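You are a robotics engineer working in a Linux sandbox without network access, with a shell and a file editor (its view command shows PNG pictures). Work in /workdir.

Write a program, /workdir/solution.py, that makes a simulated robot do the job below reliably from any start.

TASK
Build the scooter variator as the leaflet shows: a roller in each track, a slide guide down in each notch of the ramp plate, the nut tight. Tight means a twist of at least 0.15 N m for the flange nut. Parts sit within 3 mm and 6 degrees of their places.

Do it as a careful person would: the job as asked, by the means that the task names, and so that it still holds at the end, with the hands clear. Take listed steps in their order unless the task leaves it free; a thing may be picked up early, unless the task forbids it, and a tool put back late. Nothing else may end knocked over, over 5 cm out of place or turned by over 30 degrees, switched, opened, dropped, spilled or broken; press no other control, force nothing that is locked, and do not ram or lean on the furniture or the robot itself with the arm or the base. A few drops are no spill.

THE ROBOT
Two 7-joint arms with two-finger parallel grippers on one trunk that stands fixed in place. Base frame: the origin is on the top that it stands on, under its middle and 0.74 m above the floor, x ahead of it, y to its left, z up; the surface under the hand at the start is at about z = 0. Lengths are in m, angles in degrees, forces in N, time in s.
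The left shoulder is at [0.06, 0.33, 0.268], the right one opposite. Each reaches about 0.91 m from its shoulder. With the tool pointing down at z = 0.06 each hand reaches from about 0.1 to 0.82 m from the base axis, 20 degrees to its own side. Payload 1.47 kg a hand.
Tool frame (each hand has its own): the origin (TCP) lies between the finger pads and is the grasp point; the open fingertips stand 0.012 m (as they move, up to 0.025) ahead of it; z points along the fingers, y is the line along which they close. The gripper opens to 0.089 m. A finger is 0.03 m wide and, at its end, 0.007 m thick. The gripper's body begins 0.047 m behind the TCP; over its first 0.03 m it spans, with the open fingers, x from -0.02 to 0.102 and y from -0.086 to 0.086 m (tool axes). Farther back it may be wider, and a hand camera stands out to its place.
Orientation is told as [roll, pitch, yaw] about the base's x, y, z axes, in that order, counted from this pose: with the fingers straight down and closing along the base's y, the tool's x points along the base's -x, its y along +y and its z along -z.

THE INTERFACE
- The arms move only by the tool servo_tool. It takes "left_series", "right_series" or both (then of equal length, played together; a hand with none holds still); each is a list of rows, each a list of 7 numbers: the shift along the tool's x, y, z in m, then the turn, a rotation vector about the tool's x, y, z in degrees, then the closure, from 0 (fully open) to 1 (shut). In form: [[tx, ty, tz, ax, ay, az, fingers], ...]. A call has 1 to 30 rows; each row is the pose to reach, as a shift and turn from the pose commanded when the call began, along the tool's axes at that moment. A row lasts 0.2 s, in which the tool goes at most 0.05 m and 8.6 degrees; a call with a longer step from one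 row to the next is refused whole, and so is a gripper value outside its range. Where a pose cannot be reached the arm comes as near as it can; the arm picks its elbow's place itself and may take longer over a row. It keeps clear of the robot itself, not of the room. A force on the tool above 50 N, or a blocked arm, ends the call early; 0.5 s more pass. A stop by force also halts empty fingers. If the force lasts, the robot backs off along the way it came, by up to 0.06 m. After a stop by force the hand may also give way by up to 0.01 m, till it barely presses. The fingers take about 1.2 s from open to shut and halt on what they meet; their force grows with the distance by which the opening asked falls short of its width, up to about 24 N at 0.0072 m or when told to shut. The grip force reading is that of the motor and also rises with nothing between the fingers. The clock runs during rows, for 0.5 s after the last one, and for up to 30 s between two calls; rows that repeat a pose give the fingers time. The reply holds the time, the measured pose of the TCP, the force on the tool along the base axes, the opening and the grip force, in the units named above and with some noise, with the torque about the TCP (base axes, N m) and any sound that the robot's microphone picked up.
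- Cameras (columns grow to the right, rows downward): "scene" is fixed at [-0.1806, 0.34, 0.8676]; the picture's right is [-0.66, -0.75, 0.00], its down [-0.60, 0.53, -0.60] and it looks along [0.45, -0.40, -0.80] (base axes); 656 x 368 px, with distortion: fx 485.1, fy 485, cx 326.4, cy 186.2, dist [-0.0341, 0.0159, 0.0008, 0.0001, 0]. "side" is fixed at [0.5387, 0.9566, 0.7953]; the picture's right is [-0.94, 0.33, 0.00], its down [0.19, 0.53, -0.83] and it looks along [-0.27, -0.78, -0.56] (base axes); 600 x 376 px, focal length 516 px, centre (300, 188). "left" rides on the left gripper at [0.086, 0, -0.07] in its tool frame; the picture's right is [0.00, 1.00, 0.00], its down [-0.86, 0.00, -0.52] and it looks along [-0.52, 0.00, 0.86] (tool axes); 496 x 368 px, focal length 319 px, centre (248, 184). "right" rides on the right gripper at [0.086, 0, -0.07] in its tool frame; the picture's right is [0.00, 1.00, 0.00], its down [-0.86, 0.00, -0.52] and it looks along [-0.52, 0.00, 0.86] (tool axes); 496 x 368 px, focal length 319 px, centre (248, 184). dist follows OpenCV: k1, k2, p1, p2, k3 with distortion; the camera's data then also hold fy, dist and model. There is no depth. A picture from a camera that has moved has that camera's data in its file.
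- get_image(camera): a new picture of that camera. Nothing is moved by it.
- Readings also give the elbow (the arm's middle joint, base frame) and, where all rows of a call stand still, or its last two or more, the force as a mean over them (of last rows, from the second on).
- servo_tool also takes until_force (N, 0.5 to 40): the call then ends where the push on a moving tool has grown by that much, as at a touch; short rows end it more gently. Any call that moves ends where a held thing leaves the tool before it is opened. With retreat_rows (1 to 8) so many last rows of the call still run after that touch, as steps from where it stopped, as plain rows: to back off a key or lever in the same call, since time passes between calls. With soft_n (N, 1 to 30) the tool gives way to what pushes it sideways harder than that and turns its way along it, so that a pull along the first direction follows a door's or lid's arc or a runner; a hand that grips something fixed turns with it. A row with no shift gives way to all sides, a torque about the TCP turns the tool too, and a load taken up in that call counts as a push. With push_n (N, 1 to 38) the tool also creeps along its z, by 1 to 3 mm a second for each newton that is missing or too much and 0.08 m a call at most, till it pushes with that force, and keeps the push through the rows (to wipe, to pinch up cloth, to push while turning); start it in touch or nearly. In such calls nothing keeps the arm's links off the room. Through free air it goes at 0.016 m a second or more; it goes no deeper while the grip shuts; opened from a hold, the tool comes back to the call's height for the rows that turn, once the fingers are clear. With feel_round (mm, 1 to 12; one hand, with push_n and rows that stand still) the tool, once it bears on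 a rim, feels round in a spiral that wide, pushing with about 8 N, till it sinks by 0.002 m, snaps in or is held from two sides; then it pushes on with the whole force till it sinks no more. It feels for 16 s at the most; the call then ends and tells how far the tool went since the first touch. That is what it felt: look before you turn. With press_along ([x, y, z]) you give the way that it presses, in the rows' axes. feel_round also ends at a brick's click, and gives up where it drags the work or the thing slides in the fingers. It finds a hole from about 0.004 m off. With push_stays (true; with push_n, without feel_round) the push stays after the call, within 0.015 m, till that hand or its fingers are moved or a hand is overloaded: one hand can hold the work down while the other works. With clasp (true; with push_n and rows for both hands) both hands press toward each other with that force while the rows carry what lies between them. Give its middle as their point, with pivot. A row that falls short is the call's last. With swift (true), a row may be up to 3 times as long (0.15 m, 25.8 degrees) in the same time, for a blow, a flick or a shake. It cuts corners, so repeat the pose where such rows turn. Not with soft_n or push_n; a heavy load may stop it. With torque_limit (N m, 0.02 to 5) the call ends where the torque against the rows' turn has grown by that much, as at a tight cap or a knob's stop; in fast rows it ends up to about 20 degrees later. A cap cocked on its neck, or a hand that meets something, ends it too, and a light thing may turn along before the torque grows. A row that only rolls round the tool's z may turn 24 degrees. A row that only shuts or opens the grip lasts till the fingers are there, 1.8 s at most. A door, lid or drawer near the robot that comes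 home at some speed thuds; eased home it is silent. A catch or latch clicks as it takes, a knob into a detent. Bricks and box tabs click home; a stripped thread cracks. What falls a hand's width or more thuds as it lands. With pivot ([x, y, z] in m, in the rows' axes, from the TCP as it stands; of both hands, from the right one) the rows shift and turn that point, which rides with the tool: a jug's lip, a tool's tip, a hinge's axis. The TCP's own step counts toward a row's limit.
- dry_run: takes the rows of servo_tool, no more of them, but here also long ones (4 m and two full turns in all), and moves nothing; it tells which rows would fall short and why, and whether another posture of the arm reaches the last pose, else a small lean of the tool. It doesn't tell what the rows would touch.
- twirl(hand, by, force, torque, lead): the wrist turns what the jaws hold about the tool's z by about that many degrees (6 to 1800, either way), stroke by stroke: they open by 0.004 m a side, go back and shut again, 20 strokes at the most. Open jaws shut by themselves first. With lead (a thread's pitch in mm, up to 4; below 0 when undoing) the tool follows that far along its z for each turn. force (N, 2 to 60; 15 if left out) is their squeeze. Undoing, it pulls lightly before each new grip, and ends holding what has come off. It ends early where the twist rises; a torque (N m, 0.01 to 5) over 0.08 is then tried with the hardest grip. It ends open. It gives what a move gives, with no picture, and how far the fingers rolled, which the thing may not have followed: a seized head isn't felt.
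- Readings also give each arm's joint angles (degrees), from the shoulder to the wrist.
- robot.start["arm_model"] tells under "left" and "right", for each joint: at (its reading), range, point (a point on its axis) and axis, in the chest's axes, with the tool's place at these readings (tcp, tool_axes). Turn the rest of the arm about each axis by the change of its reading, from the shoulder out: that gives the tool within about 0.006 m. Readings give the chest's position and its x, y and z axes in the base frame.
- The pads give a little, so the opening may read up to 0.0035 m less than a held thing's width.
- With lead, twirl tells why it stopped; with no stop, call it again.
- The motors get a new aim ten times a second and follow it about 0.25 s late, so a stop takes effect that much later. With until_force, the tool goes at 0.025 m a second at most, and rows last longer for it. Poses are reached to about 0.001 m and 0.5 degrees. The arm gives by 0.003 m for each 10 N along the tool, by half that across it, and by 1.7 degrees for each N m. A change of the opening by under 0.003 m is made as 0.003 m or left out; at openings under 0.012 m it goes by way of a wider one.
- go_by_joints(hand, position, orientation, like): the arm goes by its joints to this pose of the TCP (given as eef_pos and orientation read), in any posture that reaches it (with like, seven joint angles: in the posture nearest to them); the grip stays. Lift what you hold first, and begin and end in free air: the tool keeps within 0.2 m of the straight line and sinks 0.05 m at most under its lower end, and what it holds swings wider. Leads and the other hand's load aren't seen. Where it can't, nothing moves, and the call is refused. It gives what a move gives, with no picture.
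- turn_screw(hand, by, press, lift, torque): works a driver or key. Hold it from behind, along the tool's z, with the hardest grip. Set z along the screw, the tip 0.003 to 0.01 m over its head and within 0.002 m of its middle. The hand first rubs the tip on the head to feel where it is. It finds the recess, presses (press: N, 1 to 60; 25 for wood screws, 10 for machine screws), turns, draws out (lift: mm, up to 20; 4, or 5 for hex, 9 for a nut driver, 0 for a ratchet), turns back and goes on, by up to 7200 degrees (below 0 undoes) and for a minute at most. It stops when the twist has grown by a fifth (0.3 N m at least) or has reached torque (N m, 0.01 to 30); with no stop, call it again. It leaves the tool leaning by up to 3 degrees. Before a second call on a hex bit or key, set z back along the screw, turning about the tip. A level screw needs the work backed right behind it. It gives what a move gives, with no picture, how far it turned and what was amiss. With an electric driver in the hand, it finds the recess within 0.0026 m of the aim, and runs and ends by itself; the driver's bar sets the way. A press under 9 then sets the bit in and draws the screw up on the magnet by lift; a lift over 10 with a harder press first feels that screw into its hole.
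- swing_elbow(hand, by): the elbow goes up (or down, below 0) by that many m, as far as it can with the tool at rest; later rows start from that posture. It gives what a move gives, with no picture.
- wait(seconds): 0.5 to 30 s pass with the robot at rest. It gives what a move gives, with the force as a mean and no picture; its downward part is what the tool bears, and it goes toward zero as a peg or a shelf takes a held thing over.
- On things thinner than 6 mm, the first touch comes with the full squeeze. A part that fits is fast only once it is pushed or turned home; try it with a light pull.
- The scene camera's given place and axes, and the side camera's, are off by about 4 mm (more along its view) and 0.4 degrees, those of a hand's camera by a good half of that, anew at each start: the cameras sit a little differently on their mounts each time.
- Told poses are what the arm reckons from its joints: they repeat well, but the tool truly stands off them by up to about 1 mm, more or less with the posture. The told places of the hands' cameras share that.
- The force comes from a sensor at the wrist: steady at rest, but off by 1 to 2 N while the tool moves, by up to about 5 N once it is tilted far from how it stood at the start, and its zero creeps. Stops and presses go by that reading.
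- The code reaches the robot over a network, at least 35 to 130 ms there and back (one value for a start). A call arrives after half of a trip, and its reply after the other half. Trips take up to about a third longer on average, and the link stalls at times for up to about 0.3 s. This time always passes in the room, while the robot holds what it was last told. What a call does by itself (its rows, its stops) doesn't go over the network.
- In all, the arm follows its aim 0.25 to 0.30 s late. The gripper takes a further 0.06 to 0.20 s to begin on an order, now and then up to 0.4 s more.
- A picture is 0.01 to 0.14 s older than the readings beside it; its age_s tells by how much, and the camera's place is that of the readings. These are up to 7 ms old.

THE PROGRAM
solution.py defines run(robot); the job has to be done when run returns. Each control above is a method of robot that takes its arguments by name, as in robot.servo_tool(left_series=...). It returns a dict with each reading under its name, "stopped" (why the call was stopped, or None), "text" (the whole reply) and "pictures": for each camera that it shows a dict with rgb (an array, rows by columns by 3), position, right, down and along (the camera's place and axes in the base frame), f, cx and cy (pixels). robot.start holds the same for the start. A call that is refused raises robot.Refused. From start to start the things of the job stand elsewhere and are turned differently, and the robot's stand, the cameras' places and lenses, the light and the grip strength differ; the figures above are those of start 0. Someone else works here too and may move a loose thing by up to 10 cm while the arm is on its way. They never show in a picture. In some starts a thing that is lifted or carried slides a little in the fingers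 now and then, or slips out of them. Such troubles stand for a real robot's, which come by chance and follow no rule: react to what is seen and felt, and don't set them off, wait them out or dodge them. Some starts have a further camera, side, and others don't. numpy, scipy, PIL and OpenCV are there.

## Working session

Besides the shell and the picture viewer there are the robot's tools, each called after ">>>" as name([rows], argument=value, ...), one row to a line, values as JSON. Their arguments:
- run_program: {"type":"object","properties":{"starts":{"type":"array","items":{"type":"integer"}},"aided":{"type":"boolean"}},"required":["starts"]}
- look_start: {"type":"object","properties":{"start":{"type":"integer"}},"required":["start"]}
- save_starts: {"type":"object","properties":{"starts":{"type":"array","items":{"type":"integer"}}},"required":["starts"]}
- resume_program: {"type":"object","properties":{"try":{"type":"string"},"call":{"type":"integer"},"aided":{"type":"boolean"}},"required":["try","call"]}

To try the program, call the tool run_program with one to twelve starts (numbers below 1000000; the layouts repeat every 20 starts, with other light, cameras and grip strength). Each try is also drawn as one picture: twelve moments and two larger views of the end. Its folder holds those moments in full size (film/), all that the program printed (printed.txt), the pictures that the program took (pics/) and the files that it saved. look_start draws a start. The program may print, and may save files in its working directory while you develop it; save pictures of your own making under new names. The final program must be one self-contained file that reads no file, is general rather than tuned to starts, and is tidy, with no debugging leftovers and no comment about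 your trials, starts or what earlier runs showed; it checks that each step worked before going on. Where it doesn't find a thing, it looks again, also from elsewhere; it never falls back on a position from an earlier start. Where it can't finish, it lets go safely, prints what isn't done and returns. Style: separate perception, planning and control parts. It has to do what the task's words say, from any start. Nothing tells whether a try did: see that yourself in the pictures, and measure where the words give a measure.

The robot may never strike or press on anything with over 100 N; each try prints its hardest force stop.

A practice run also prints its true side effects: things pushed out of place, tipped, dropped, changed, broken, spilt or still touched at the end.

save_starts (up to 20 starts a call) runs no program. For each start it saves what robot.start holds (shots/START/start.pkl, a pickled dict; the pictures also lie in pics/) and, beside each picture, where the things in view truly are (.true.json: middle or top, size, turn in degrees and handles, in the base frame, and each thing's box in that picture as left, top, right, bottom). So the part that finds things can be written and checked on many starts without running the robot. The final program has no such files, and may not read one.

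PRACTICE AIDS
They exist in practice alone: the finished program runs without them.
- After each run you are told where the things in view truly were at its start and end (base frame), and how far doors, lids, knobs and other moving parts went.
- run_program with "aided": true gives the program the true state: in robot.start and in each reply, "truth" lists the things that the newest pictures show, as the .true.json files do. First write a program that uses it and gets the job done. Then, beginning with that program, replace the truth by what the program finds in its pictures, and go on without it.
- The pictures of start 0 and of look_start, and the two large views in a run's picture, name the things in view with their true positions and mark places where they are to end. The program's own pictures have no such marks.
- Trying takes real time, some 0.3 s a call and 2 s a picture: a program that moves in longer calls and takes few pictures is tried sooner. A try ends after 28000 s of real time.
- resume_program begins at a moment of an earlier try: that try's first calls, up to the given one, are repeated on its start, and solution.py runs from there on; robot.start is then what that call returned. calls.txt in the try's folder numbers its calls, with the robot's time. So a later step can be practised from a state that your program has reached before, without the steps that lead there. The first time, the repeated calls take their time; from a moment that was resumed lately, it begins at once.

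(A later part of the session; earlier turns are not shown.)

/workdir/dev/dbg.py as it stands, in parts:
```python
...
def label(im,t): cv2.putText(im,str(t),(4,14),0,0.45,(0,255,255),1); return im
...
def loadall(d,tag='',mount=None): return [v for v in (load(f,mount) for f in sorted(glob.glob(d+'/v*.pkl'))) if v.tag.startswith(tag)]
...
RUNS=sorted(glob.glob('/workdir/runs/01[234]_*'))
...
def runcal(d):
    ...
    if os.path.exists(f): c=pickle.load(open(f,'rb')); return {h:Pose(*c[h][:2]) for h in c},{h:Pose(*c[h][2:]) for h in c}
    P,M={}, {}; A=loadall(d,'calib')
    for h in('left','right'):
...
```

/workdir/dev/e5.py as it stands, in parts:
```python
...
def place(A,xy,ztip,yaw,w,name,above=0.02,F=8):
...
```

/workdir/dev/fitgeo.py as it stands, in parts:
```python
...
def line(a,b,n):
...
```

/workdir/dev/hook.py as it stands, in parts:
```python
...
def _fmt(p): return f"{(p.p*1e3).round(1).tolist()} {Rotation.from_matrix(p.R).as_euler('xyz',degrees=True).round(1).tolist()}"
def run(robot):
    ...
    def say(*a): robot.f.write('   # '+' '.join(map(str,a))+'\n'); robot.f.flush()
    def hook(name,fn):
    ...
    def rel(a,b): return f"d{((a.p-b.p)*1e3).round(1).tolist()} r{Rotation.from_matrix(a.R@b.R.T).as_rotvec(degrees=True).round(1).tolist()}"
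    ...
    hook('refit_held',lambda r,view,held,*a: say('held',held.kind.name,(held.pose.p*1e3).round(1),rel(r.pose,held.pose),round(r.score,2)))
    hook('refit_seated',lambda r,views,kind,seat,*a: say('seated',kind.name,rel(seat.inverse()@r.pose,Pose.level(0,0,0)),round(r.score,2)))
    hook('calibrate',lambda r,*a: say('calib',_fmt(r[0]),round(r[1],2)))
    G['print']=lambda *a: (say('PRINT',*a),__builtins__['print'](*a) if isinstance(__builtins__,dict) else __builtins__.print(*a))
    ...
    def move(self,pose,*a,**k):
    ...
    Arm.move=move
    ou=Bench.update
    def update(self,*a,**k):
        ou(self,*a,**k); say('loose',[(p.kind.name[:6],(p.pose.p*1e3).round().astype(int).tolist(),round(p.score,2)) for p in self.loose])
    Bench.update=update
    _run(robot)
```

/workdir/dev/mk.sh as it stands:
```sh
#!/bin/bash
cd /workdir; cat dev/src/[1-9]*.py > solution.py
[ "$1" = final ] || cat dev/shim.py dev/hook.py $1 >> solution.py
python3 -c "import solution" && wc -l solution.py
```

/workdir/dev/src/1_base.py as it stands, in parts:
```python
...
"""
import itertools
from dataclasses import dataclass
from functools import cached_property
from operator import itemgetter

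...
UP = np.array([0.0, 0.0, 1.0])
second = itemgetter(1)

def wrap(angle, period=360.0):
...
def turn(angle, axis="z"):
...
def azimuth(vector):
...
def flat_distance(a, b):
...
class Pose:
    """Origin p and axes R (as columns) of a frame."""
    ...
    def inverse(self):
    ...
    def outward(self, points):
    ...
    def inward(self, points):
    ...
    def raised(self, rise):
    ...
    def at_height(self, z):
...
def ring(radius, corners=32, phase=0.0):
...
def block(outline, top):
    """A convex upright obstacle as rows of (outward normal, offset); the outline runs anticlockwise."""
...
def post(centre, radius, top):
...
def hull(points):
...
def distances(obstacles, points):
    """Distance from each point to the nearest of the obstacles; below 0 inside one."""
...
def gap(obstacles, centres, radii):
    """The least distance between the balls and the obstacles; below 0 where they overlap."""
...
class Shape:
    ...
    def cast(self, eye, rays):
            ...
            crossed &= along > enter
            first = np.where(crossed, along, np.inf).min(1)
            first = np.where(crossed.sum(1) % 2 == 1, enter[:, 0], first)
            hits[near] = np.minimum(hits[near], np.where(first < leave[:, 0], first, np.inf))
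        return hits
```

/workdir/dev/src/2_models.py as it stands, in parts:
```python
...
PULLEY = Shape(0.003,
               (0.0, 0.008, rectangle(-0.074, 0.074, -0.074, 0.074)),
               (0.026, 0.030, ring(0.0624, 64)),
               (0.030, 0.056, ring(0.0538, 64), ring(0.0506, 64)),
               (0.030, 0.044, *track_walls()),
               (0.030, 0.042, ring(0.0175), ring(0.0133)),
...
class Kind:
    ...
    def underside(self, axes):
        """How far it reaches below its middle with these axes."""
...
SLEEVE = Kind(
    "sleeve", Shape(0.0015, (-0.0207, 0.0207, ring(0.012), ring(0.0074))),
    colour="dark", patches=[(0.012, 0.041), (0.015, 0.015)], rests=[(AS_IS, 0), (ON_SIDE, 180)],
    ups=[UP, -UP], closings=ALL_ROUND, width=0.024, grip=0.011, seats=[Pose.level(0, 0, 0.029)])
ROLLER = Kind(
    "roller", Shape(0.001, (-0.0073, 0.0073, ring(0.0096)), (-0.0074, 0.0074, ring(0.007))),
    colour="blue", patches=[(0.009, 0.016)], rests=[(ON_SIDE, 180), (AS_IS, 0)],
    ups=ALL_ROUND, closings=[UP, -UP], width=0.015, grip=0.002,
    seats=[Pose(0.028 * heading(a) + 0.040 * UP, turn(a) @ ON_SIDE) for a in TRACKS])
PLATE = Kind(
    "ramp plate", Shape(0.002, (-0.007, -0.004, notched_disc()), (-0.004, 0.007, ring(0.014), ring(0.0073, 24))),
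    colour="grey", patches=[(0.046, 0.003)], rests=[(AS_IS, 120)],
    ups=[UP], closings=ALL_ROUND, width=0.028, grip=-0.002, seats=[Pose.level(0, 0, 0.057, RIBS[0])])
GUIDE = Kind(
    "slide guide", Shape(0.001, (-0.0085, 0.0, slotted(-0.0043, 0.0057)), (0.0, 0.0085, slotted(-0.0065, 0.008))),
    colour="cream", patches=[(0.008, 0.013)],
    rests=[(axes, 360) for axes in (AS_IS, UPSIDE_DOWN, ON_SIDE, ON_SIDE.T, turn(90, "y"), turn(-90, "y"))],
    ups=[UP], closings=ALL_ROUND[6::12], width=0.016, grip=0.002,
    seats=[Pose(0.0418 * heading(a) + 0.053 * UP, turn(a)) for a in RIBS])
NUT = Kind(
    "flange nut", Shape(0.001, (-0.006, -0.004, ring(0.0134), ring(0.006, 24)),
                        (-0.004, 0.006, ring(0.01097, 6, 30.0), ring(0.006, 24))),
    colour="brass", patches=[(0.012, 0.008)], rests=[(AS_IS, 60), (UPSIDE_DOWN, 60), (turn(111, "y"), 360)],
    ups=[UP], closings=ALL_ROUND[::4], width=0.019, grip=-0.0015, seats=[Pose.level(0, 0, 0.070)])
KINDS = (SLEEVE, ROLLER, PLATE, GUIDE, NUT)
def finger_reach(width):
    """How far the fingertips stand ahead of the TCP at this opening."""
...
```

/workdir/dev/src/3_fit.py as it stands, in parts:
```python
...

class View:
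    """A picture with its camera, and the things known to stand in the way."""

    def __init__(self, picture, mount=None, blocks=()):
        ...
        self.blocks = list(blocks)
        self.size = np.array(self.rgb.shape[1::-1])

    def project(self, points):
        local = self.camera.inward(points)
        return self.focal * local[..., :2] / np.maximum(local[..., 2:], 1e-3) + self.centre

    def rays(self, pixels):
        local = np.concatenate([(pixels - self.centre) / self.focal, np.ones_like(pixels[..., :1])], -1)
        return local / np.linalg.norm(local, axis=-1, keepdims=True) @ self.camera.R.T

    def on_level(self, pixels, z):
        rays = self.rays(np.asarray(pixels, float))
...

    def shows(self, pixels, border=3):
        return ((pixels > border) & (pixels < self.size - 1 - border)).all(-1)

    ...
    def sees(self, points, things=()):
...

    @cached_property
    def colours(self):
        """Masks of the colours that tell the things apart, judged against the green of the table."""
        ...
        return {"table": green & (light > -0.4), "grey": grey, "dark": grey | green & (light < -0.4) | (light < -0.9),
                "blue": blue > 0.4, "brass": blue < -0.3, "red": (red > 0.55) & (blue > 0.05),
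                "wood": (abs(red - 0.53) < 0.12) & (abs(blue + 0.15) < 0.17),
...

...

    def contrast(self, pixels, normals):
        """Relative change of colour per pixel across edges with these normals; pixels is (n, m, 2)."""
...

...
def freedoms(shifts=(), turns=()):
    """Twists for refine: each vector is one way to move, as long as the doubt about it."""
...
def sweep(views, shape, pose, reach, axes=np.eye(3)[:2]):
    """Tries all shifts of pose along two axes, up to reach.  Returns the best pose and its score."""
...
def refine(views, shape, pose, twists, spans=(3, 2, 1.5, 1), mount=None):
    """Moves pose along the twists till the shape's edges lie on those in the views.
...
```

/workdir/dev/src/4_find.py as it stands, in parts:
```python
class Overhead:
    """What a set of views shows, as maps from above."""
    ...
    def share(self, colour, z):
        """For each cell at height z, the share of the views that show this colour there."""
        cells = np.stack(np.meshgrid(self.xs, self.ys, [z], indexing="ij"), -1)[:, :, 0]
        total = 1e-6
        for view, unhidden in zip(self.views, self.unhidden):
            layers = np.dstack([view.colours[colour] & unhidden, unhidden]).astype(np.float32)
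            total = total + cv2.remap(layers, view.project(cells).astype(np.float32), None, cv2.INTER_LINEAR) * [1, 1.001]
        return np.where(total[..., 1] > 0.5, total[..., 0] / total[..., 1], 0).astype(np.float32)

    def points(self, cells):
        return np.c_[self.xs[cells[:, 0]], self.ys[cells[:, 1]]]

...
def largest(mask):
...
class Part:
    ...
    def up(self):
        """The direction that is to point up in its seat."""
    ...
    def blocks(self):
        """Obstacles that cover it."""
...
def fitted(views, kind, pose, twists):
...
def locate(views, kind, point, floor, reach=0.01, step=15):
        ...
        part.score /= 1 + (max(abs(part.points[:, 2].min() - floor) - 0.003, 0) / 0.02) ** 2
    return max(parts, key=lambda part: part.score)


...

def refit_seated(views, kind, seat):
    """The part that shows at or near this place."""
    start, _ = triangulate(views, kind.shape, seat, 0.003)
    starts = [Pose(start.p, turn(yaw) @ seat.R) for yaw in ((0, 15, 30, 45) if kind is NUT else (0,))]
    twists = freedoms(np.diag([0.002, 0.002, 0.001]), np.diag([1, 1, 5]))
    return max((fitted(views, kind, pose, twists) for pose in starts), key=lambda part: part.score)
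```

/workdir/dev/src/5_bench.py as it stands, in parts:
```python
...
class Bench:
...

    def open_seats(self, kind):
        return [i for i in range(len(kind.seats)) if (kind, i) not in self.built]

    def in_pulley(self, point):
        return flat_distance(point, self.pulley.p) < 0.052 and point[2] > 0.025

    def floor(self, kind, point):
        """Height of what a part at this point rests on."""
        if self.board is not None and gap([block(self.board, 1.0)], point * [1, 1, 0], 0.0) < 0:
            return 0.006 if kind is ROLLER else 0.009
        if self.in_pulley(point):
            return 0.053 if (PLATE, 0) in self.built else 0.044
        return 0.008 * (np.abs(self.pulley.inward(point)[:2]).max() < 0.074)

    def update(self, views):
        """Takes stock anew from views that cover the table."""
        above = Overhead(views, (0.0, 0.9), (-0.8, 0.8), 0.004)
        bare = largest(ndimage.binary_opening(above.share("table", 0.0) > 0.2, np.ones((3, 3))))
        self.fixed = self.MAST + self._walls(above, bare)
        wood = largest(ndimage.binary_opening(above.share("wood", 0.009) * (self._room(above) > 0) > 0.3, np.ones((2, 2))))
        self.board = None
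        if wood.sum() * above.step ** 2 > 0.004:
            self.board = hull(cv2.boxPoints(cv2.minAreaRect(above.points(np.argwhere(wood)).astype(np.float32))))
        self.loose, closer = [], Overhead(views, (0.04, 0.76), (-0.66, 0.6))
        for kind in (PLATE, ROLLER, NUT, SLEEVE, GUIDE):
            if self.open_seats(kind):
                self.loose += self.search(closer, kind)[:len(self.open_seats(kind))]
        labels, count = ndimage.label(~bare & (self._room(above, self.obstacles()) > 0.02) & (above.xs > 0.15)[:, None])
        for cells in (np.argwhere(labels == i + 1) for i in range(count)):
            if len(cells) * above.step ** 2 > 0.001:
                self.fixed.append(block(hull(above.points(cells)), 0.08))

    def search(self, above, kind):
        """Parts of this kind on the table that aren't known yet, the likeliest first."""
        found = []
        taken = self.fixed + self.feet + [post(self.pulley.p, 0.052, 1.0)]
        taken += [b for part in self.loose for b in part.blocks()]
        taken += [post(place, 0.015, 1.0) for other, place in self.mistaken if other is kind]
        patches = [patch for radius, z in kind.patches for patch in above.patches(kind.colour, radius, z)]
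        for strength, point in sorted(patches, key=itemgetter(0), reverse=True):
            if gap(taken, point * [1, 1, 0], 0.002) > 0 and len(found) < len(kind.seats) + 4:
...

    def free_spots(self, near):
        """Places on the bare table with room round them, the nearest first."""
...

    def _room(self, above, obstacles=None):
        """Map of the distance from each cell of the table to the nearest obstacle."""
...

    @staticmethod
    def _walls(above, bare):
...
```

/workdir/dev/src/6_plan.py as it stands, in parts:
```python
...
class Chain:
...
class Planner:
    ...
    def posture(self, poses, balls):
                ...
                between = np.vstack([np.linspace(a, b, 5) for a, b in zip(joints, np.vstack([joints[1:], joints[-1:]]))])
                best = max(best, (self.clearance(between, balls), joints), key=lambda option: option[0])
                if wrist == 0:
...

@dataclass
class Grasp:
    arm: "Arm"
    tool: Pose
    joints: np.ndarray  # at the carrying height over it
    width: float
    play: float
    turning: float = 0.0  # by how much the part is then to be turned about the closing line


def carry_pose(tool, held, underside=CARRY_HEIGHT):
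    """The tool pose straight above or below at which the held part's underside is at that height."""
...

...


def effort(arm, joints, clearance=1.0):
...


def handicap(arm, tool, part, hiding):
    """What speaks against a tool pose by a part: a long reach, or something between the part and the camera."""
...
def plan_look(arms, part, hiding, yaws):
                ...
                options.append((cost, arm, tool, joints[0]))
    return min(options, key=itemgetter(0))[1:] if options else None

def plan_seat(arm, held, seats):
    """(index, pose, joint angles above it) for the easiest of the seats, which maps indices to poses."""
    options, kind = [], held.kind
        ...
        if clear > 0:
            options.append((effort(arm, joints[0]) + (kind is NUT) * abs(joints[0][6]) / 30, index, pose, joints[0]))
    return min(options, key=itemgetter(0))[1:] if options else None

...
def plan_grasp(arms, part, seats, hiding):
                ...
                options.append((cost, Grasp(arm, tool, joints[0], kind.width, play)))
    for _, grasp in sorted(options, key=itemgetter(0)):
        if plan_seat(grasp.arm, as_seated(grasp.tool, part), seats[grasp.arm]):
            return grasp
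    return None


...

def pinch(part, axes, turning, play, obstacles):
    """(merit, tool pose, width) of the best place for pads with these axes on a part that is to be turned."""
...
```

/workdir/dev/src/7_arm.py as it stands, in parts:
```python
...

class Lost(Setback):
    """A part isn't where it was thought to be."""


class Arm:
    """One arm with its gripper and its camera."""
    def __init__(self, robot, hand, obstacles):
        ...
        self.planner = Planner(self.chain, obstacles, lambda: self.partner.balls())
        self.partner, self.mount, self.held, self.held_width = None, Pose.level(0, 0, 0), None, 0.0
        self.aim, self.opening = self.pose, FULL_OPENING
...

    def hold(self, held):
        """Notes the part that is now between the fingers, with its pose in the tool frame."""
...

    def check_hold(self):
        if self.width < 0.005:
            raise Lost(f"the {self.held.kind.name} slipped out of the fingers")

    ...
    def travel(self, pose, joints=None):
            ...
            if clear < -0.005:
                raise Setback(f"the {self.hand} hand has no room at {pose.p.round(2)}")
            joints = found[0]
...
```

View /workdir/tmp/a.png

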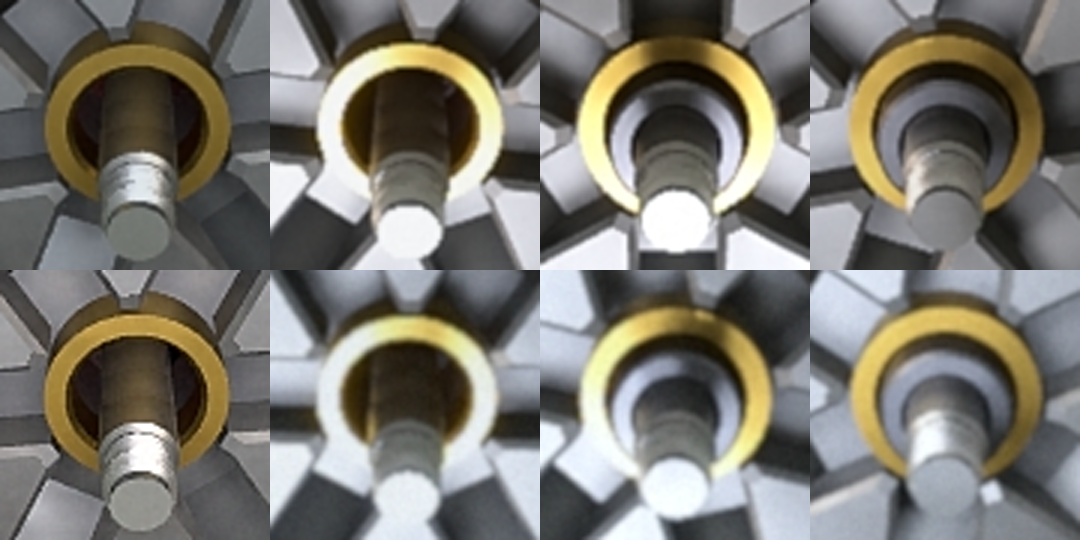

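```bash
cd /workdir && python3 - <<'EOF'
import re
p='dev/src/3_fit.py'; s=open(p).read()
s=s.replace('''"blue": blue > 0.4, "brass": blue < -0.3,''','''"blue": blue > 0.4, "brass": blue < -0.3, "warm": red - blue > 0.4,''')
open(p,'w').write(s)
EOF
cat > tmp/t.py <<'EOF'
exec(open('dev/dbg.py').read())
def warm(views,pul):
    pts=pul.outward(np.c_[ring(0.0098,48),np.full(48,0.0497)]); out=[]
    for v in views:
        c,r=v.project(pts[v.sees(pts,[(PULLEY,pul)])]).round().astype(int).T
        out.append(v.colours['warm'][r,c].mean())
    return np.round(out,2)
for d in RUNS+['runs/015_start0','runs/016_start0','runs/016_start12']:
    P,M=runcal(d); C=loadall(d,'calib',M); V=[v for v in loadall(d,'audit',M) if 'sleeve' in v.tag or 'roller' in v.tag]
    print(d[-12:],np.concatenate([warm([v],P[v.hand]) for v in C if v.hand in P]), np.concatenate([warm([v],P[v.hand]) for v in V]) if V else '')
EOF
python3 tmp/t.py
```

```text
s/012_start1 [0.87 0.84 0.92 0.68 0.79 0.92 0.89 0.87] 
s/012_start4 [0.95 0.84 0.95 0.84 0.92 0.92 0.84 0.89] 
/013_start10 [0.92 0.89 0.87 0.74 0.76 0.87 0.84 0.82] 
/013_start11 [0.87 0.84 0.87 0.71 0.68 0.89 0.89 0.89] 
s/013_start2 [0.87 0.84 0.87 0.66 0.66 0.82 0.89 0.84] 
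s/013_start3 [0.89 0.82 0.87 0.82 0.87 0.92 0.87 0.89] 
s/013_start5 [0.89 0.92 0.87 0.63 0.71 0.95 0.87 0.87] 
s/013_start6 [0.87 0.89 0.89 0.82 0.76 0.92 0.87 0.87] 
s/013_start7 [0.87 0.87 0.92 0.76 0.78 0.87 0.84 0.82] 
s/013_start8 [0.84 0.89 0.79 0.68 0.68 0.92 0.87 0.84] 
s/013_start9 [0.89 0.84 0.92 0.76 0.68 0.89 0.84 0.89] 
/014_start13 [0.87 0.82 0.87 0.87 0.76 0.89 0.89 0.92] 
/014_start16 [0.87 0.84 0.84 0.66 0.63 0.84 0.92 0.87] 
/014_start18 [0.89 0.92 0.95 0.84 0.82 0.95 0.92 0.87] 
/014_start19 [0.89 0.87 0.92 0.82 0.74 0.87 0.84 0.89] 
s/015_start0 [0.79 0.95 0.84 0.95 0.92 0.87 0.95 0.89] 
s/016_start0 [0.84 0.95 0.89 0.95 0.92 0.87 0.92 0.87] [0. 0. 0. 0. 0. 0. 0. 0. 0. 0. 0. 0. 0. 0.]
/016_start12 [0.76 0.92 0.89 0.95 0.84 0.82 0.87 0.74] [0. 0. 0. 0. 0. 0. 0. 0. 0. 0. 0. 0. 0. 0.]
```

```bash
cd /workdir && python3 - <<'EOF'
def sub(p,a,b,n=1):
    s=open(p).read(); assert s.count(a)>=1,(p,a); open(p,'w').write(s.replace(a,b,n))
def between(p,a,b,new):
    s=open(p).read(); i=s.index(a); j=s.index(b,i) if b else len(s); open(p,'w').write(s[:i]+new+s[j:])
B,F,D,N,L,A=[f'dev/src/{x}.py' for x in('1_base','3_fit','4_find','5_bench','6_plan','7_arm')]
sub(B,"import itertools\nfrom dataclasses import dataclass\nfrom functools import cached_property\nfrom operator import itemgetter","import copy\nimport itertools\nfrom dataclasses import dataclass\nfrom operator import attrgetter, itemgetter")
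sub(B,"second = itemgetter(1)","first, second, by_score = itemgetter(0), itemgetter(1), attrgetter(\"score\")")
sub(B,"""            first = np.where(crossed, along, np.inf).min(1)
            first = np.where(crossed.sum(1) % 2 == 1, enter[:, 0], first)
            hits[near] = np.minimum(hits[near], np.where(first < leave[:, 0], first, np.inf))""",
"""            hit = np.where(crossed.sum(1) % 2 == 1, enter[:, 0], np.where(crossed, along, np.inf).min(1))
            hits[near] = np.minimum(hits[near], np.where(hit < leave[:, 0], hit, np.inf))""")
between(F,"    @cached_property\n    def colours","    def contrast","")
sub(F,'''class View:
''','''def colour_masks(rgb):
    """Masks of the colours that tell the things apart, judged against the green of the table."""
    red, light, blue = cv2.split(np.log(cv2.GaussianBlur(rgb.astype(np.float32), None, 0.7) + 4))
    red, blue = red - light, blue - light
    greenness = -np.maximum(red, blue) * (light > 3.5)
    table = greenness >= 0.5 * np.percentile(greenness, 98)
    red, blue = red - np.median(red[table]), blue - np.median(blue[table])
    green = np.hypot(red, blue) < 0.13
    lighting = ndimage.median_filter(np.where(green, light, np.median(light[table]))[4::8, 4::8], 11)
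    light = light - cv2.resize(lighting, light.shape[::-1])
    grey = (abs(red - 0.29) < 0.11) & (abs(blue - 0.13) < 0.1)
    return {"table": green & (light > -0.4), "grey": grey, "dark": grey | green & (light < -0.4) | (light < -0.9),
            "blue": blue > 0.4, "brass": blue < -0.3, "warm": red - blue > 0.4, "red": (red > 0.55) & (blue > 0.05),
            "wood": (abs(red - 0.53) < 0.12) & (abs(blue + 0.15) < 0.17),
            "cream": (abs(red - 0.31) < 0.12) & (blue > -0.3) & ((blue < 0.03) | (blue < 0.22) & (light > 0.6))}


def gradient_products(rgb):
    """Products of the relative colour gradients, at twice the picture's size."""
    image = cv2.resize(rgb.astype(np.float32), None, fx=2, fy=2, interpolation=cv2.INTER_CUBIC)
    image = cv2.GaussianBlur(image, None, 1.0)
    level = cv2.GaussianBlur(image.mean(2), None, 6.0)[..., None] + 25.0
    gx, gy = (cv2.Sobel(image, cv2.CV_32F, *order) / (4 * level) for order in ((1, 0), (0, 1)))
    return np.dstack([(gx * gx).mean(2), (gx * gy).mean(2), (gy * gy).mean(2)])


class View:
''')
sub(F,'''        self.size = np.array(self.rgb.shape[1::-1])
''','''        self.size = np.array(self.rgb.shape[1::-1])
        self.colours, self.gradients = colour_masks(self.rgb), gradient_products(self.rgb)

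    def behind(self, things):
        """The same view, with these things (shape, pose) in the way too."""
        view = copy.copy(self)
        view.blocks = self.blocks + list(things)
        return view
''')
between(F,"    def on_level","    def shows","")
between(D,"def refit_seated",None,'''def refit_seated(views, kind, seat):
    """The part that shows at or near this place."""
    starts = [Pose(seat.p, turn(yaw) @ seat.R) for yaw in ((0, 15, 30, 45) if kind is NUT else (0,))]
    twists = freedoms(np.diag([0.001, 0.001, 0.0005]), np.diag([1, 1, 3]))
    return max((fitted(views, kind, sweep(views, kind.shape, pose, 0.002)[0], twists) for pose in starts), key=by_score)


def bronze_share(views, seat):
    """How much of the bush's bronze shows where the sleeve's upper end belongs."""
    end = seat.outward(np.c_[ring(0.0098), np.full(32, 0.0207)])
    shown = [[1.0]]
    for view in views:
        columns, rows = view.project(end[view.sees(end)]).round().astype(int).T
        shown.append(view.colours["warm"][rows, columns])
    return np.concatenate(shown).mean()


def is_seated(views, kind, seat):
    """Whether the views show a part of this kind sitting well in this place."""
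    part = refit_seated(views, kind, seat)
    shows = bronze_share(views, seat) < 0.3 and part.score > 0.1 if kind is SLEEVE else part.score > 0.27
    askew = kind is PLATE and abs(wrap(part.pose.yaw - seat.yaw)) > 1.5
    return shows and not askew and part.lean < 5 and np.linalg.norm(part.pose.p - seat.p) < 0.0025
''')
sub(D,"return max(parts, key=lambda part: part.score)","return max(parts, key=by_score)")

between(N,"    def open_seats","    def free_spots",'''    def open_seats(self, kind):
        return [i for i in range(len(kind.seats)) if (kind, i) not in self.built]

    def next_kind(self):
        return next((kind for kind in KINDS if self.open_seats(kind)), None)

    def in_pulley(self, point):
        return flat_distance(point, self.pulley.p) < 0.056 and point[2] > 0.035

    def floor(self, kind, point):
        """Height of what a part at this point rests on."""
        if self.in_pulley(point):
            return 0.053 if (PLATE, 0) in self.built else 0.044
        if self.board is not None and gap([block(self.board, 1.0)], point * [1, 1, 0], 0.0) < 0:
            return 0.006 if kind is ROLLER else 0.009
        return 0.008 * (np.abs(self.pulley.inward(point)[:2]).max() < 0.074)

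    def map_table(self, views):
        """Notes the walls, the leaflets, the board, the loose parts and whatever else stands about."""
        views = [view.behind(self.assembly(self.pulley)) for view in views]
        above = Overhead(views, (0.0, 0.9), (-0.8, 0.8), 0.004)
        bare = largest(ndimage.binary_opening(above.share("table", 0.0) > 0.2, np.ones((3, 3))))
        self.fixed = self.MAST + self._walls(above, bare)
        wood = (above.share("wood", 0.009) > 0.3) & (above.room(self.fixed) > 0)
        wood = largest(ndimage.binary_opening(wood, np.ones((2, 2))))
        self.board = None
        if wood.sum() * above.step ** 2 > 0.004:
            self.board = hull(cv2.boxPoints(cv2.minAreaRect(above.points(np.argwhere(wood)).astype(np.float32))))
        self.loose, closer = [], Overhead(views, (0.04, 0.76), (-0.66, 0.6))
        for kind in (PLATE, ROLLER, NUT, SLEEVE, GUIDE):
            if self.open_seats(kind):
                self.loose += self._search_table(closer, kind)[:len(self.open_seats(kind))]
        labels, count = ndimage.label(~bare & (above.room(self.obstacles()) > 0.02) & (above.xs > 0.15)[:, None])
        for cells in (np.argwhere(labels == i + 1) for i in range(count)):
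            if len(cells) * above.step ** 2 > 0.001:
                self.fixed.append(block(hull(above.points(cells)), 0.08))

    def _search_table(self, above, kind):
        """Parts of this kind on the table that aren't known yet, the likeliest first."""
        found = []
        taken = self.fixed + self.feet + [post(self.pulley.p, 0.052, 1.0)]
        taken += [b for part in self.loose for b in part.blocks()]
        taken += [post(part.pose.p, 0.015, 1.0) for part in self.mistaken if part.kind is kind]
        patches = [patch for radius, z in kind.patches for patch in above.patches(kind.colour, radius, z)]
        for strength, point in sorted(patches, key=first, reverse=True):
            if gap(taken, point * [1, 1, 0], 0.002) > 0 and len(found) < len(kind.seats) + 4:
                floor = self.floor(kind, point * [1, 1, 0])
                part = locate(above.views, kind, point, floor, 0.005, 30)
                part.pose = part.pose.at_height(floor + kind.underside(part.pose.R))
                found.append((part, strength * part.score))
                taken.append(post(point, 0.8 * kind.shape.radius + 0.004, 1.0))
        return [part for part, merit in sorted(found, key=second, reverse=True) if merit > 0.04]

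    def check_seat(self, views, pulley, kind, index):
        """Notes whether this seat is filled, by close views of the pulley."""
        self.built.pop((kind, index), None)
        if is_seated([view.behind(self.assembly(pulley)) for view in views], kind, pulley @ kind.seats[index]):
            self.built[kind, index] = kind.seats[index]

    def search_pulley(self, views, pulley, kind):
        """Notes a part of this kind that lies astray in the pulley, if the table is short of one."""
        if sum(part.kind is kind and part.score > 0.3 for part in self.loose) >= len(self.open_seats(kind)):
            return
        floor = self.floor(kind, pulley.p + 0.05 * UP)
        alike = [(shape, pose) for shape, pose in self.assembly(pulley) if shape is kind.shape]
        above = Overhead([view.behind(alike) for view in views], *(pulley.p[:2, None] + [-0.07, 0.07]), 0.001)
        patches = [patch for radius, z in kind.patches for patch in above.patches(kind.colour, radius, floor + z)]
        points = [point for _, point in sorted(patches, key=first, reverse=True) if self.in_pulley(point)]
        views = [view.behind(self.assembly(pulley)) for view in views]
        parts = [locate(views, kind, point, floor) for point in points[:4]]
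        self.loose += [part for part in sorted(parts, key=by_score)[-1:] if part.score > 0.2]

''')
between(N,"    def _room","    @staticmethod","")
sub(D,'''    def points(self, cells):''','''    def room(self, obstacles):
        """For each cell of the table, the distance to the nearest of the obstacles."""
        return np.array([distances(obstacles, row) for row in self.cells(0.0)])

    def cells(self, z):
        return np.stack(np.meshgrid(self.xs, self.ys, [z], indexing="ij"), -1)[:, :, 0]

    def points(self, cells):''')
sub(D,'''        cells = np.stack(np.meshgrid(self.xs, self.ys, [z], indexing="ij"), -1)[:, :, 0]
        total = 1e-6
        for view, unhidden in zip(self.views, self.unhidden):
            layers = np.dstack([view.colours[colour] & unhidden, unhidden]).astype(np.float32)
            total = total + cv2.remap(layers, view.project(cells).astype(np.float32), None, cv2.INTER_LINEAR) * [1, 1.001]
        return np.where(total[..., 1] > 0.5, total[..., 0] / total[..., 1], 0).astype(np.float32)''',
'''        total = 0.0
        for view, unhidden in zip(self.views, self.unhidden):
            layers = np.dstack([view.colours[colour] & unhidden, unhidden]).astype(np.float32)
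            total += cv2.remap(layers, view.project(self.cells(z)).astype(np.float32), None, cv2.INTER_LINEAR)
        return total[..., 0] / np.maximum(total[..., 1], 1)''')

between(L,"def effort","def handicap",'''def strain(joints):
    """What speaks against a posture as such: a turned-over wrist, or its last joint near an end."""
    return 2.5 * (abs(joints[4]) > 90) + (abs(joints[6]) > 165)


def effort(arm, joints, clearance=1.0):
    """What speaks against going to a posture: its strain, the way there, little room."""
    return strain(joints) + np.abs(joints - arm.joints).max() / 180 + 400 * max(0.008 - clearance, 0)


''')
sub(L,'''    for _, grasp in sorted(options, key=itemgetter(0)):
        if plan_seat(grasp.arm, as_seated(grasp.tool, part), seats[grasp.arm]):
            return grasp
    return None
''','''    least, best = np.inf, None
    for cost, grasp in sorted(options, key=first):
        seating = cost < least and plan_seat(grasp.arm, as_seated(grasp.tool, part), seats[grasp.arm])
        if seating and cost + strain(seating.joints) < least:
            least, best = cost + strain(seating.joints), grasp
    return best
''')
sub(L,'''def carry_pose''','''@dataclass
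class Seating:
    index: int          # of the seat
    pose: Pose          # of the part in it
    joints: np.ndarray  # at the carrying height over it


def carry_pose''')
sub(L,'''"""(index, pose, joint angles above it) for the easiest of the seats, which maps indices to poses."""''','''"""The easiest way to bring the held part to one of the seats, which maps indices to poses; or None."""''')
sub(L,'''            options.append((effort(arm, joints[0]) + (kind is NUT) * abs(joints[0][6]) / 30, index, pose, joints[0]))
    return min(options, key=itemgetter(0))[1:] if options else None''','''            cost = effort(arm, joints[0]) + (kind is NUT) * abs(joints[0][6]) / 30
            options.append((cost, Seating(index, pose, joints[0])))
    return min(options, key=first)[1] if options else None''')
for p in (D,N,L):
    s=open(p).read().replace('key=itemgetter(0)','key=first').replace('key=lambda option: option[0]','key=first'); open(p,'w').write(s)

sub(A,'''

class Lost(Setback):
    """A part isn't where it was thought to be."""
''','')
sub(A,"self.partner, self.mount, self.held, self.held_width = None, Pose.level(0, 0, 0), None, 0.0","self.partner, self.mount = None, Pose.level(0, 0, 0)\n        self.held = None  # the part between the fingers, with its pose in the tool frame")
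between(A,"    def hold(","    def check_hold","")
sub(A,'raise Lost(f"the {self','raise Setback(f"the {self')
s=open(A).read()+'''
    def twirl(self, by, torque, lead):
        """Turns what is between the fingers along its thread.  Returns why it stopped early, or None."""
        self.reading = self.robot.twirl(hand=self.hand, by=by, force=15, torque=torque, lead=lead)
        self.aim, self.opening = self.pose, self.width
        return self.reading["stopped"]

    def rise(self, z=0.115):
        if self.aim.p[2] < z - 0.002:
            self.move(self.aim.at_height(z))

    def release(self, wider=0.006):
        self.fingers(min(self.width + wider, FULL_OPENING))
        self.held = None
        self.rise(0.135)

    def park(self):
        side = self.planner.side
        home = Pose.tool(0.33, side * 0.36, 0.32, -110 * side)
        if np.linalg.norm(self.aim.p - home.p) > 0.01:
            self.rise()
            self.travel(home)

    def bring(self, pose, joints=None):
        """Takes the other arm out of the way, then this one to the pose."""
        self.partner.park()
        self.rise()
        self.travel(pose, joints)
'''
open(A,'w').write(s)
EOF
cat > dev/src/8_job.py <<'EOF'


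@dataclass
class WayIn:
    """How a part goes down into its seat."""
    entry: float   # height of its underside as it starts
    lowest: float  # height of the fingertips at the end
    force: float   # that ends the way down before
    slack: float   # how far over its seat it may be let go


WAYS_IN = {SLEEVE: WayIn(0.079, 0.046, 5, 0.012), ROLLER: WayIn(0.061, 0.0485, 4, 0.009),
           PLATE: WayIn(0.079, 0.053, 5, 0.0015), GUIDE: WayIn(0.061, 0.0555, 8, 0.004),
           NUT: WayIn(0.079, 0.070, 4, 0.0095)}
NUT_TORQUE, NUT_LEAD = 0.3, 1.25
PATIENCE = 8  # setbacks in a row, with no part built in between

# (x, y, z, yaw) of the left hand as it looks over the table; the right hand mirrors them.
LOOKOUTS = ([(0.33, 0.32, 0.32, 90), (0.28, 0.13, 0.32, 0), (0.33, 0.36, 0.32, -110)],
            [(0.30, 0.42, 0.32, 150), (0.28, 0.10, 0.30, 60), (0.33, 0.10, 0.32, -50), (0.36, 0.30, 0.32, -20)])


class Job:
    """The steps of the leaflet."""

    def __init__(self, robot):
        self.arms = [Arm(robot, hand, lambda: self.bench.obstacles()) for hand in ("left", "right")]
        self.arms[0].partner, self.arms[1].partner = self.arms[::-1]
        self.bench = Bench([arm.chain.shoulder for arm in self.arms])
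        self.pulley = {}  # as each arm sees it
        self.stock_known, self.setbacks = False, 0

    def run(self):
        while self.bench.next_kind() and self.setbacks < PATIENCE:
            try:
                if self.stock_known:
                    self.build(self.bench.next_kind())
                    self.setbacks = 0
                else:
                    self.take_stock()
                    self.stock_known = True
            except Setback as setback:
                print(f"Setback: {setback}.")
                self.stock_known, self.setbacks = False, self.setbacks + 1

    def end(self):
        """Lets go, takes the hands clear, and tells what is left to do."""
        for step in (self.empty_hands, *(arm.park for arm in self.arms)):
            try:
                step()
            except Setback as setback:
                print(f"Not clear of the work: {setback}.")
        missing = [f"{len(self.bench.open_seats(kind))} x {kind.name}" for kind in KINDS if self.bench.open_seats(kind)]
        print(f"Not done: {', '.join(missing)}." if missing else "The variator is built and its nut is tight.")

    # ---- looking about ----

    def take_stock(self):
        """Finds out anew where everything is."""
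        self.empty_hands()
        wide = {arm: self.look_over_table(arm) for arm in self.arms}
        if len(self.pulley) < 2:
            self.calibrate(wide)
            self.bench.map_table(sum(wide.values(), []))
            return
        arm, kind = self.arms[self.setbacks % 2], self.bench.next_kind()
        close = self.look_into_pulley(arm, 4)
        for index in range(len(kind.seats) * (kind is not NUT)):
            self.bench.check_seat(close, self.pulley[arm], kind, index)
        if kind is GUIDE and len(self.bench.open_seats(GUIDE)) == len(GUIDE.seats):
            self.bench.check_seat(close, self.pulley[arm], PLATE, 0)
        self.bench.map_table(sum(wide.values(), []))
        self.bench.search_pulley(close, self.pulley[arm], self.bench.next_kind())

    def look_over_table(self, arm):
        """Wide views; after a setback that comes back, from more places."""
        side, views = arm.planner.side, []
        for x, y, z, yaw in sum(LOOKOUTS[:1 + (self.setbacks > 1)], [])[::-1][::-1]:
            arm.bring(Pose.tool(x, side * y, z, side * yaw))
            views.append(arm.look())
        return views

    def look_into_pulley(self, arm, count):
        """Close views from so many of the pulley's four sides, beginning with the nearest."""
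        centre = self.bench.pulley.p
        facing = azimuth(centre - arm.chain.shoulder) + 180
        turnings, views = [-135, -45, 45, 135], []
        if wrap(arm.aim.yaw - facing) > 0:
            turnings.reverse()
        if count == 2 and abs(wrap(arm.aim.yaw - facing)) < 90:
            turnings = turnings[1:]
        for turning in turnings[:count]:
            arm.bring(Pose.tool(*centre[:2], 0.135, facing + turning))
            views.append(arm.look())
        return views

    def calibrate(self, wide):
        """Finds the pulley in the wide views, then measures it and each camera's seat on its hand from close by."""
        everything = sum(wide.values(), [])
        pulley, score = find_pulley(everything)
        if score < 0.22:
            raise Setback("the pulley isn't in sight")
        self.bench.pulley = pulley
        self.bench.map_walls(everything)
        for arm in self.arms:
            views = self.look_into_pulley(arm, 4)
            pulley, score, mount = calibrate(views, self.bench.pulley)
            if score < 0.38:
                raise Setback("the pulley doesn't show clearly")
            arm.mount = mount
            self.pulley[arm] = self.bench.pulley = face_ribs(views, pulley)
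            for view in wide[arm]:
                view.camera = view.told @ mount

    def seats(self, arm, kind):
        return {i: self.pulley[arm] @ kind.seats[i] for i in self.bench.open_seats(kind)}

    # ---- taking a part ----

    def fetch(self, kind):
        """Gets a part of this kind into a hand, the right way up.  Returns the arm."""
        parts = [part for part in self.bench.loose if part.kind is kind]
        if not parts:
            self.bench.mistaken.clear()
            raise Setback(f"no {kind.name} is in sight")
        part = max(parts, key=lambda part: part.score + self.bench.in_pulley(part.pose.p))
        self.bench.loose.remove(part)
        for _ in range(6):
            part, grasp = self.examine(part)
            if grasp:
                self.take(grasp, part)
                grasp.arm.held = as_seated(grasp.arm.pose, Part(kind, grasp.arm.pose @ grasp.arm.held.pose))
                return grasp.arm
            grasp = plan_turn(self.arms, part, self.bench.obstacles())
            if grasp is None:
                raise Setback(f"no hand can take the {kind.name}")
            self.hover(grasp, part)
            self.take(grasp, part)
            part = self.set_aside(grasp.arm, grasp.turning)
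        raise Setback(f"the {kind.name} won't stand the right way up")

    def examine(self, part):
        """Looks at the part from close by.  Returns it as seen, and a grasp with the hand just over it, or None."""
        kind, views, yaws = part.kind, [], []
        hiding = [post(self.bench.pulley.p, 0.056, 0.06)]
        for _ in range(6):
            grasp = plan_grasp(self.arms, part, {arm: self.seats(arm, kind) for arm in self.arms}, hiding)
            if len(views) > 1 and (grasp is None or is_over(grasp)):
                return part, grasp
            if grasp and views:
                arm = grasp.arm
                self.hover(grasp, part)
            else:
                plan = (plan_look([grasp.arm], part, hiding, [grasp.tool.yaw]) if grasp
                        else plan_look(self.arms, part, hiding, yaws))
                if plan is None:
                    raise Setback(f"no hand gets near the {kind.name}")
                arm, tool, joints = plan
                arm.bring(tool, joints)
                arm.fingers(kind.width + 2 * FINGER_PLAY)
            views.append(arm.look(self.bench.assembly(self.pulley[arm])))
            yaws.append(arm.aim.yaw)
            floor = self.bench.floor(kind, part.pose.p)
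            seen = settle(views[-1], locate(views[:-1][:1] + views[-1:], kind, part.pose.p, floor), floor)
            if seen.score < 0.2:
                self.bench.mistaken.append(part)
                raise Setback(f"the {kind.name} isn't where it was seen")
            part = seen
        raise Setback(f"the {kind.name} doesn't look the same twice")

    def hover(self, grasp, part):
        """Brings the open fingers just over the part."""
        arm = grasp.arm
        arm.bring(carry_pose(grasp.tool, in_hand(grasp.tool, part)), grasp.joints)
        arm.fingers(grasp.width + 2 * grasp.play)
        if arm.move(over(grasp, part, 0.02), until_force=8):
            raise Setback(f"something is in the way over the {part.kind.name}")

    def take(self, grasp, part):
        """From just over the part: grips it and lifts it."""
        arm, tool, kind = grasp.arm, grasp.tool, part.kind
        arm.fingers(grasp.width + 2 * grasp.play)
        arm.move(over(grasp, part, 0.007))
        if arm.move(tool, until_force=6) and arm.pose.p[2] > tool.p[2] + 0.002:
            raise Setback(f"the fingers met something by the {kind.name}")
        arm.fingers(0)
        if abs(arm.width - grasp.width) > 0.0035:
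            arm.fingers(grasp.width + 2 * grasp.play)
            raise Setback(f"the fingers missed the {kind.name}")
        arm.held = in_hand(arm.pose, part)
        arm.held.pose.p[1] = in_hand(tool, part).pose.p[1]
        arm.move(carry_pose(arm.aim, arm.held), **({"until_force": 15} if self.bench.in_pulley(part.pose.p) else {}))
        arm.check_hold()

    def set_aside(self, arm, turning=0.0):
        """Lays what the hand holds on a free spot of the table, turned by so much about the closing line."""
        held = arm.held
        plan = plan_set_down(arm, held, arm.aim.R @ turn(turning, "y"), self.bench.free_spots(arm.aim.p))
        if plan is None:
            raise Setback(f"there is no room to put the {held.kind.name} down")
        tool, joints = plan
        arm.bring(carry_pose(tool, held), joints)
        arm.move(tool.raised(0.02))
        arm.move(tool, until_force=4)
        arm.check_hold()
        part = Part(held.kind, arm.pose @ held.pose)
        arm.release(0.01)
        return part

    def empty_hands(self):
        for arm in self.arms:
            if arm.held and arm.width > 0.005:
                arm.rise(carry_pose(arm.aim, arm.held).p[2])
                self.set_aside(arm)
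            arm.held = None

    # ---- building it in ----

    def build(self, kind):
        """Puts one part of this kind in its place, and makes sure of it."""
        arm = self.fetch(kind)
        seating = plan_seat(arm, arm.held, self.seats(arm, kind))
        if seating is None:
            raise Setback(f"the {kind.name} can't be brought to its place")
        self.lower(arm, seating)
        if kind is NUT:
            self.tighten(arm)
        arm.release()
        self.bench.check_seat(self.look_into_pulley(arm, 2), self.pulley[arm], kind, seating.index)
        if seating.index in self.bench.open_seats(kind):
            raise Setback(f"the {kind.name} doesn't sit in its place")

    def lower(self, arm, seating):
        """Brings the held part over its seat and down into it."""
        kind, way = arm.held.kind, WAYS_IN[arm.held.kind]
        tool = seating.pose @ arm.held.pose.inverse()
        arm.travel(carry_pose(tool, arm.held, max(CARRY_HEIGHT, way.entry + 0.02)), seating.joints)
        for _ in range(3):
            arm.move(carry_pose(tool, arm.held, way.entry + 0.008))
            arm.check_hold()
            tool = self.line_up(arm, seating.pose)
            arm.move(carry_pose(tool, arm.held, way.entry), until_force=8)
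            arm.move(tool.at_height(way.lowest + finger_reach(kind.width)), until_force=way.force)
            arm.check_hold()
            if (arm.pose @ arm.held.pose).p[2] < seating.pose.p[2] + way.slack:
                return
        raise Setback(f"the {kind.name} doesn't go down into its place")

    def line_up(self, arm, seat):
        """The tool pose that puts the held part in the seat, by one picture that shows both."""
        view, kind = arm.look(), arm.held.kind
        held = refit_held(view, arm.held, arm.pose)
        view = view.behind([(kind.shape, arm.pose @ held.pose)])
        sideways = 0.001 * np.eye(3)[:2]
        built = self.bench.assembly(self.pulley[arm])[1:]
        pulley = refine([view.behind(built)], PULLEY, self.pulley[arm], freedoms(sideways, [0.1 * UP]))[0]
        if kind is GUIDE:
            nominal = pulley @ PLATE.seats[0]
            plate = refine([view.behind([(PULLEY, pulley)])], PLATE.shape, nominal, freedoms(sideways, [2 * UP]))[0]
            pulley = Pose.level(*plate.p[:2], 0, pulley.yaw + np.clip(wrap(plate.yaw - nominal.yaw), -1, 1))
        return pulley @ self.pulley[arm].inverse() @ seat @ held.pose.inverse()

    def tighten(self, arm):
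        """Runs the nut down the shaft till the twist has risen to its tightening torque."""
        arm.held = None
        for _ in range(5):
            stop = arm.twirl(1080, NUT_TORQUE, NUT_LEAD)
            if stop and "torque asked" in stop:
                return
        arm.release()
        raise Setback("the nut doesn't come tight")


def run(robot):
    job = Job(robot)
    try:
        job.run()
    finally:
        job.end()
EOF
python3 - <<'EOF'
def sub(p,a,b,n=1):
    s=open(p).read(); assert s.count(a)>=1,(p,a); open(p,'w').write(s.replace(a,b,n))
sub('dev/src/8_job.py',"[])[::-1][::-1]:","[]):")
sub('dev/src/6_plan.py','''def pinch(''','''def over(grasp, part, room):
    """The tool pose straight over the grasp with so much room between the fingertips and the part."""
    return grasp.tool.at_height(part.points[:, 2].max() + room + fingertip_depth(grasp.tool.R, grasp.width))


def is_over(grasp):
    """Whether the hand stands just over this grasp."""
    aim, tool = grasp.arm.aim, grasp.tool
    return flat_distance(tool.p, aim.p) < 0.008 and abs(wrap(tool.yaw - aim.yaw)) < 12 and aim.p[2] - tool.p[2] < 0.05


def pinch(''')
sub('dev/src/5_bench.py','''    def map_table(self, views):
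        """Notes the walls, the leaflets, the board, the loose parts and whatever else stands about."""
        views = [view.behind(self.assembly(self.pulley)) for view in views]
        above = Overhead(views, (0.0, 0.9), (-0.8, 0.8), 0.004)
        bare = largest(ndimage.binary_opening(above.share("table", 0.0) > 0.2, np.ones((3, 3))))
        self.fixed = self.MAST + self._walls(above, bare)
''','''    def map_walls(self, views):
        """Notes the walls and the leaflets.  Returns the map from above, and where it shows the bare table."""
        above = Overhead(views, (0.0, 0.9), (-0.8, 0.8), 0.004)
        bare = largest(ndimage.binary_opening(above.share("table", 0.0) > 0.2, np.ones((3, 3))))
        self.fixed = self.MAST + self._walls(above, bare)
        return above, bare

    def map_table(self, views):
        """Notes the walls, the board, the loose parts and whatever else stands about."""
        views = [view.behind(self.assembly(self.pulley)) for view in views]
        above, bare = self.map_walls(views)
''')
sub('dev/hook.py',"ou=Bench.update","ou=Bench.map_table"); sub('dev/hook.py',"Bench.update=update","Bench.map_table=update")
sub('dev/hook.py',"round(p.score,2)) for p","float(round(p.score,2))) for p")
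sub('dev/hook.py',"    hook('calibrate'","    hook('find_pulley',lambda r,*a: say('pulley',_fmt(r[0]),round(r[1],2)))\n    hook('calibrate'")
sub('dev/hook.py',"rel(seat.inverse()@r.pose,Pose.level(0,0,0))","rel(r.pose,seat)")
sub('dev/dbg.py',"A=loadall(d,'calib')","A=[v for v in loadall(d) if v.tag.startswith(('calib','look_into'))]")
EOF
dev/mk.sh && cat > tmp/t.py <<'EOF'
exec(open('dev/dbg.py').read())
for d,nb in (('runs/015_start12',5),('runs/013_start2',0),('runs/014_start19',0)):
    P,M=runcal(d); V=[v for v in loadall(d,'survey',M) if v.hand!='scene'][-6:]
    B=Bench([np.array([0.06,0.33]),np.array([0.06,-0.33])]); B.pulley=P['left']
    for i in range(nb): B.built[ROLLER,i]=ROLLER.seats[i]; B.built[SLEEVE,0]=SLEEVE.seats[0]
    t0=time.time(); B.map_table(V); print(d,time.time()-t0,len(B.fixed),[(p.kind.name[:6],(p.pose.p*1e3).round().astype(int).tolist(),round(p.lean),float(round(p.score,2))) for p in B.loose])
    C=loadall(d,'calib',M)[:4]; B.loose=[]
    for k in KINDS: t0=time.time(); B.search_pulley(C,P['left'],k); print(k.name,round(time.time()-t0),[(p.kind.name,p.score) for p in B.loose])
EOF
python3 tmp/t.py
```

```text
1612 solution.py
runs/015_start12 7.281907796859741 72 [('ramp p', [209, -211, 8], 1, 0.56), ('roller', [351, 126, 8], 87, 0.39), ('flange', [312, -272, 6], 2, 0.33), ('slide ', [471, 345, 10], 105, 0.58), ('slide ', [365, 100, 9], 4, 0.48), ('slide ', [235, -72, 9], 3, 0.46)]
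sleeve 0 []
roller 0 []
ramp plate 0 [('ramp plate', 0.2170271184259095)]
slide guide 15 [('ramp plate', 0.2170271184259095), ('slide guide', 0.23919162404677372)]
flange nut 1 [('ramp plate', 0.2170271184259095), ('slide guide', 0.23919162404677372), ('flange nut', np.float64(0.26266354760177596))]
runs/013_start2 8.097524404525757 60 [('ramp p', [386, -312, 8], 2, 0.52), ('roller', [355, 117, 16], 0, 0.46), ('roller', [365, 74, 16], 0, 0.47), ('roller', [345, 161, 16], 1, 0.45), ('roller', [299, 104, 16], 1, 0.46), ('roller', [310, 61, 16], 2, 0.45), ('roller', [290, 147, 16], 2, 0.44), ('flange', [416, -159, 6], 1, 0.57), ('sleeve', [263, -268, 21], 2, 0.56), ('slide ', [421, -100, 9], 3, 0.51), ('slide ', [148, -149, 9], 4, 0.4), ('slide ', [212, -5, 9], 2, 0.38)]
sleeve 3 []
roller 0 []
ramp plate 0 []
slide guide 14 []
flange nut 1 []
runs/014_start19 7.20978569984436 61 [('ramp p', [243, -410, 8], 1, 0.66), ('roller', [153, 98, 16], 1, 0.54), ('roller', [167, 139, 16], 1, 0.53), ('roller', [139, 56, 16], 1, 0.52), ('roller', [194, 38, 16], 0, 0.5), ('roller', [208, 80, 16], 4, 0.44), ('roller', [222, 121, 16], 1, 0.45), ('flange', [297, 22, 6], 1, 0.58), ('sleeve', [107, -79, 21], 0, 0.67), ('slide ', [346, -284, 9], 6, 0.51), ('slide ', [442, 151, 9], 6, 0.53), ('slide ', [329, 72, 9], 3, 0.48)]
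sleeve 3 []
roller 0 []
ramp plate 0 []
slide guide 14 [('slide guide', np.float64(0.21700581851927359))]
flange nut 1 [('slide guide', np.float64(0.21700581851927359)), ('flange nut', np.float64(0.20062026960806792))]
```

```bash
cd /workdir && sed -i 's/by_score)\[-1:\] if part.score > 0.2\]/by_score)[-1:] if part.score > 0.3]/' dev/src/5_bench.py && grep -n "part.score > 0.3" dev/src/5_bench.py && dev/mk.sh && cat > dev/rep.py <<'EOF'
"""One short report for each run folder."""
import sys,re,glob,numpy as np
for d in sorted(sum((glob.glob(f'runs/{a}*') for a in sys.argv[1:]),[])):
    L=open(d+'/log.txt').read().splitlines(); lo={}; se={}; he={}; flips=0; prev={}; stops=[]; ev=[]; cal=[]; F=0
    for n,l in enumerate(L):
        if m:=re.match(r'   # locate (\D+) \[.* ([\d.]+)$',l): lo.setdefault(m[1].split()[-1][:3],[]).append(float(m[2]))
        elif m:=re.match(r'   # seated (\D+) d\[(.*?)\].* ([\d.]+)$',l): se.setdefault(m[1].split()[-1][:3],[]).append((float(m[3]),np.linalg.norm(eval(m[2]))))
        elif m:=re.match(r'   # held (\D+) \[.*d\[(.*?)\].* ([\d.]+)$',l): he.setdefault(m[1].split()[-1][:3],[]).append((float(m[3]),np.linalg.norm(eval(m[2]))))
        elif m:=re.match(r'   # (calib|pulley).* ([\d.]+)$',l): cal.append(m[2])
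        elif 'PRINT' in l and 'is built' not in l: ev.append(f'{n+1}:'+l[11:].replace('Setback: ','')[:70])
        elif 'REFUSED' in l: ev.append(f'{n+1}:REFUSED')
        elif m:=re.match(r'\d+ t=\S+ (\w+) (\w) \[(.*?)\] .*F\[(.*?)\].*J\[(.*?)\](.*)',l):
            f=abs(eval(m[5])[4])>90; flips+=f and not prev.get(m[2]); prev[m[2]]=f; F=max(F,np.linalg.norm(eval(m[4])))
    print(d[5:],'cal',*cal,'| loc',*[f'{k}{min(v):.2f}' for k,v in lo.items()],'| held',*[f'{k}{len(v)}:{min(a for a,b in v):.2f}/{max(b for a,b in v):.1f}' for k,v in he.items()],
          '| seat',*[f'{k}{min(a for a,b in v):.2f}/{max(b for a,b in v):.1f}' for k,v in se.items()],f'| flips {flips} F {F:.0f}')
    if ev: print('    ',*ev)
EOF
```

```text
113:        if sum(part.kind is kind and part.score > 0.3 for part in self.loose) >= len(self.open_seats(kind)):
122:        self.loose += [part for part in sorted(parts, key=by_score)[-1:] if part.score > 0.3]
1612 solution.py
```

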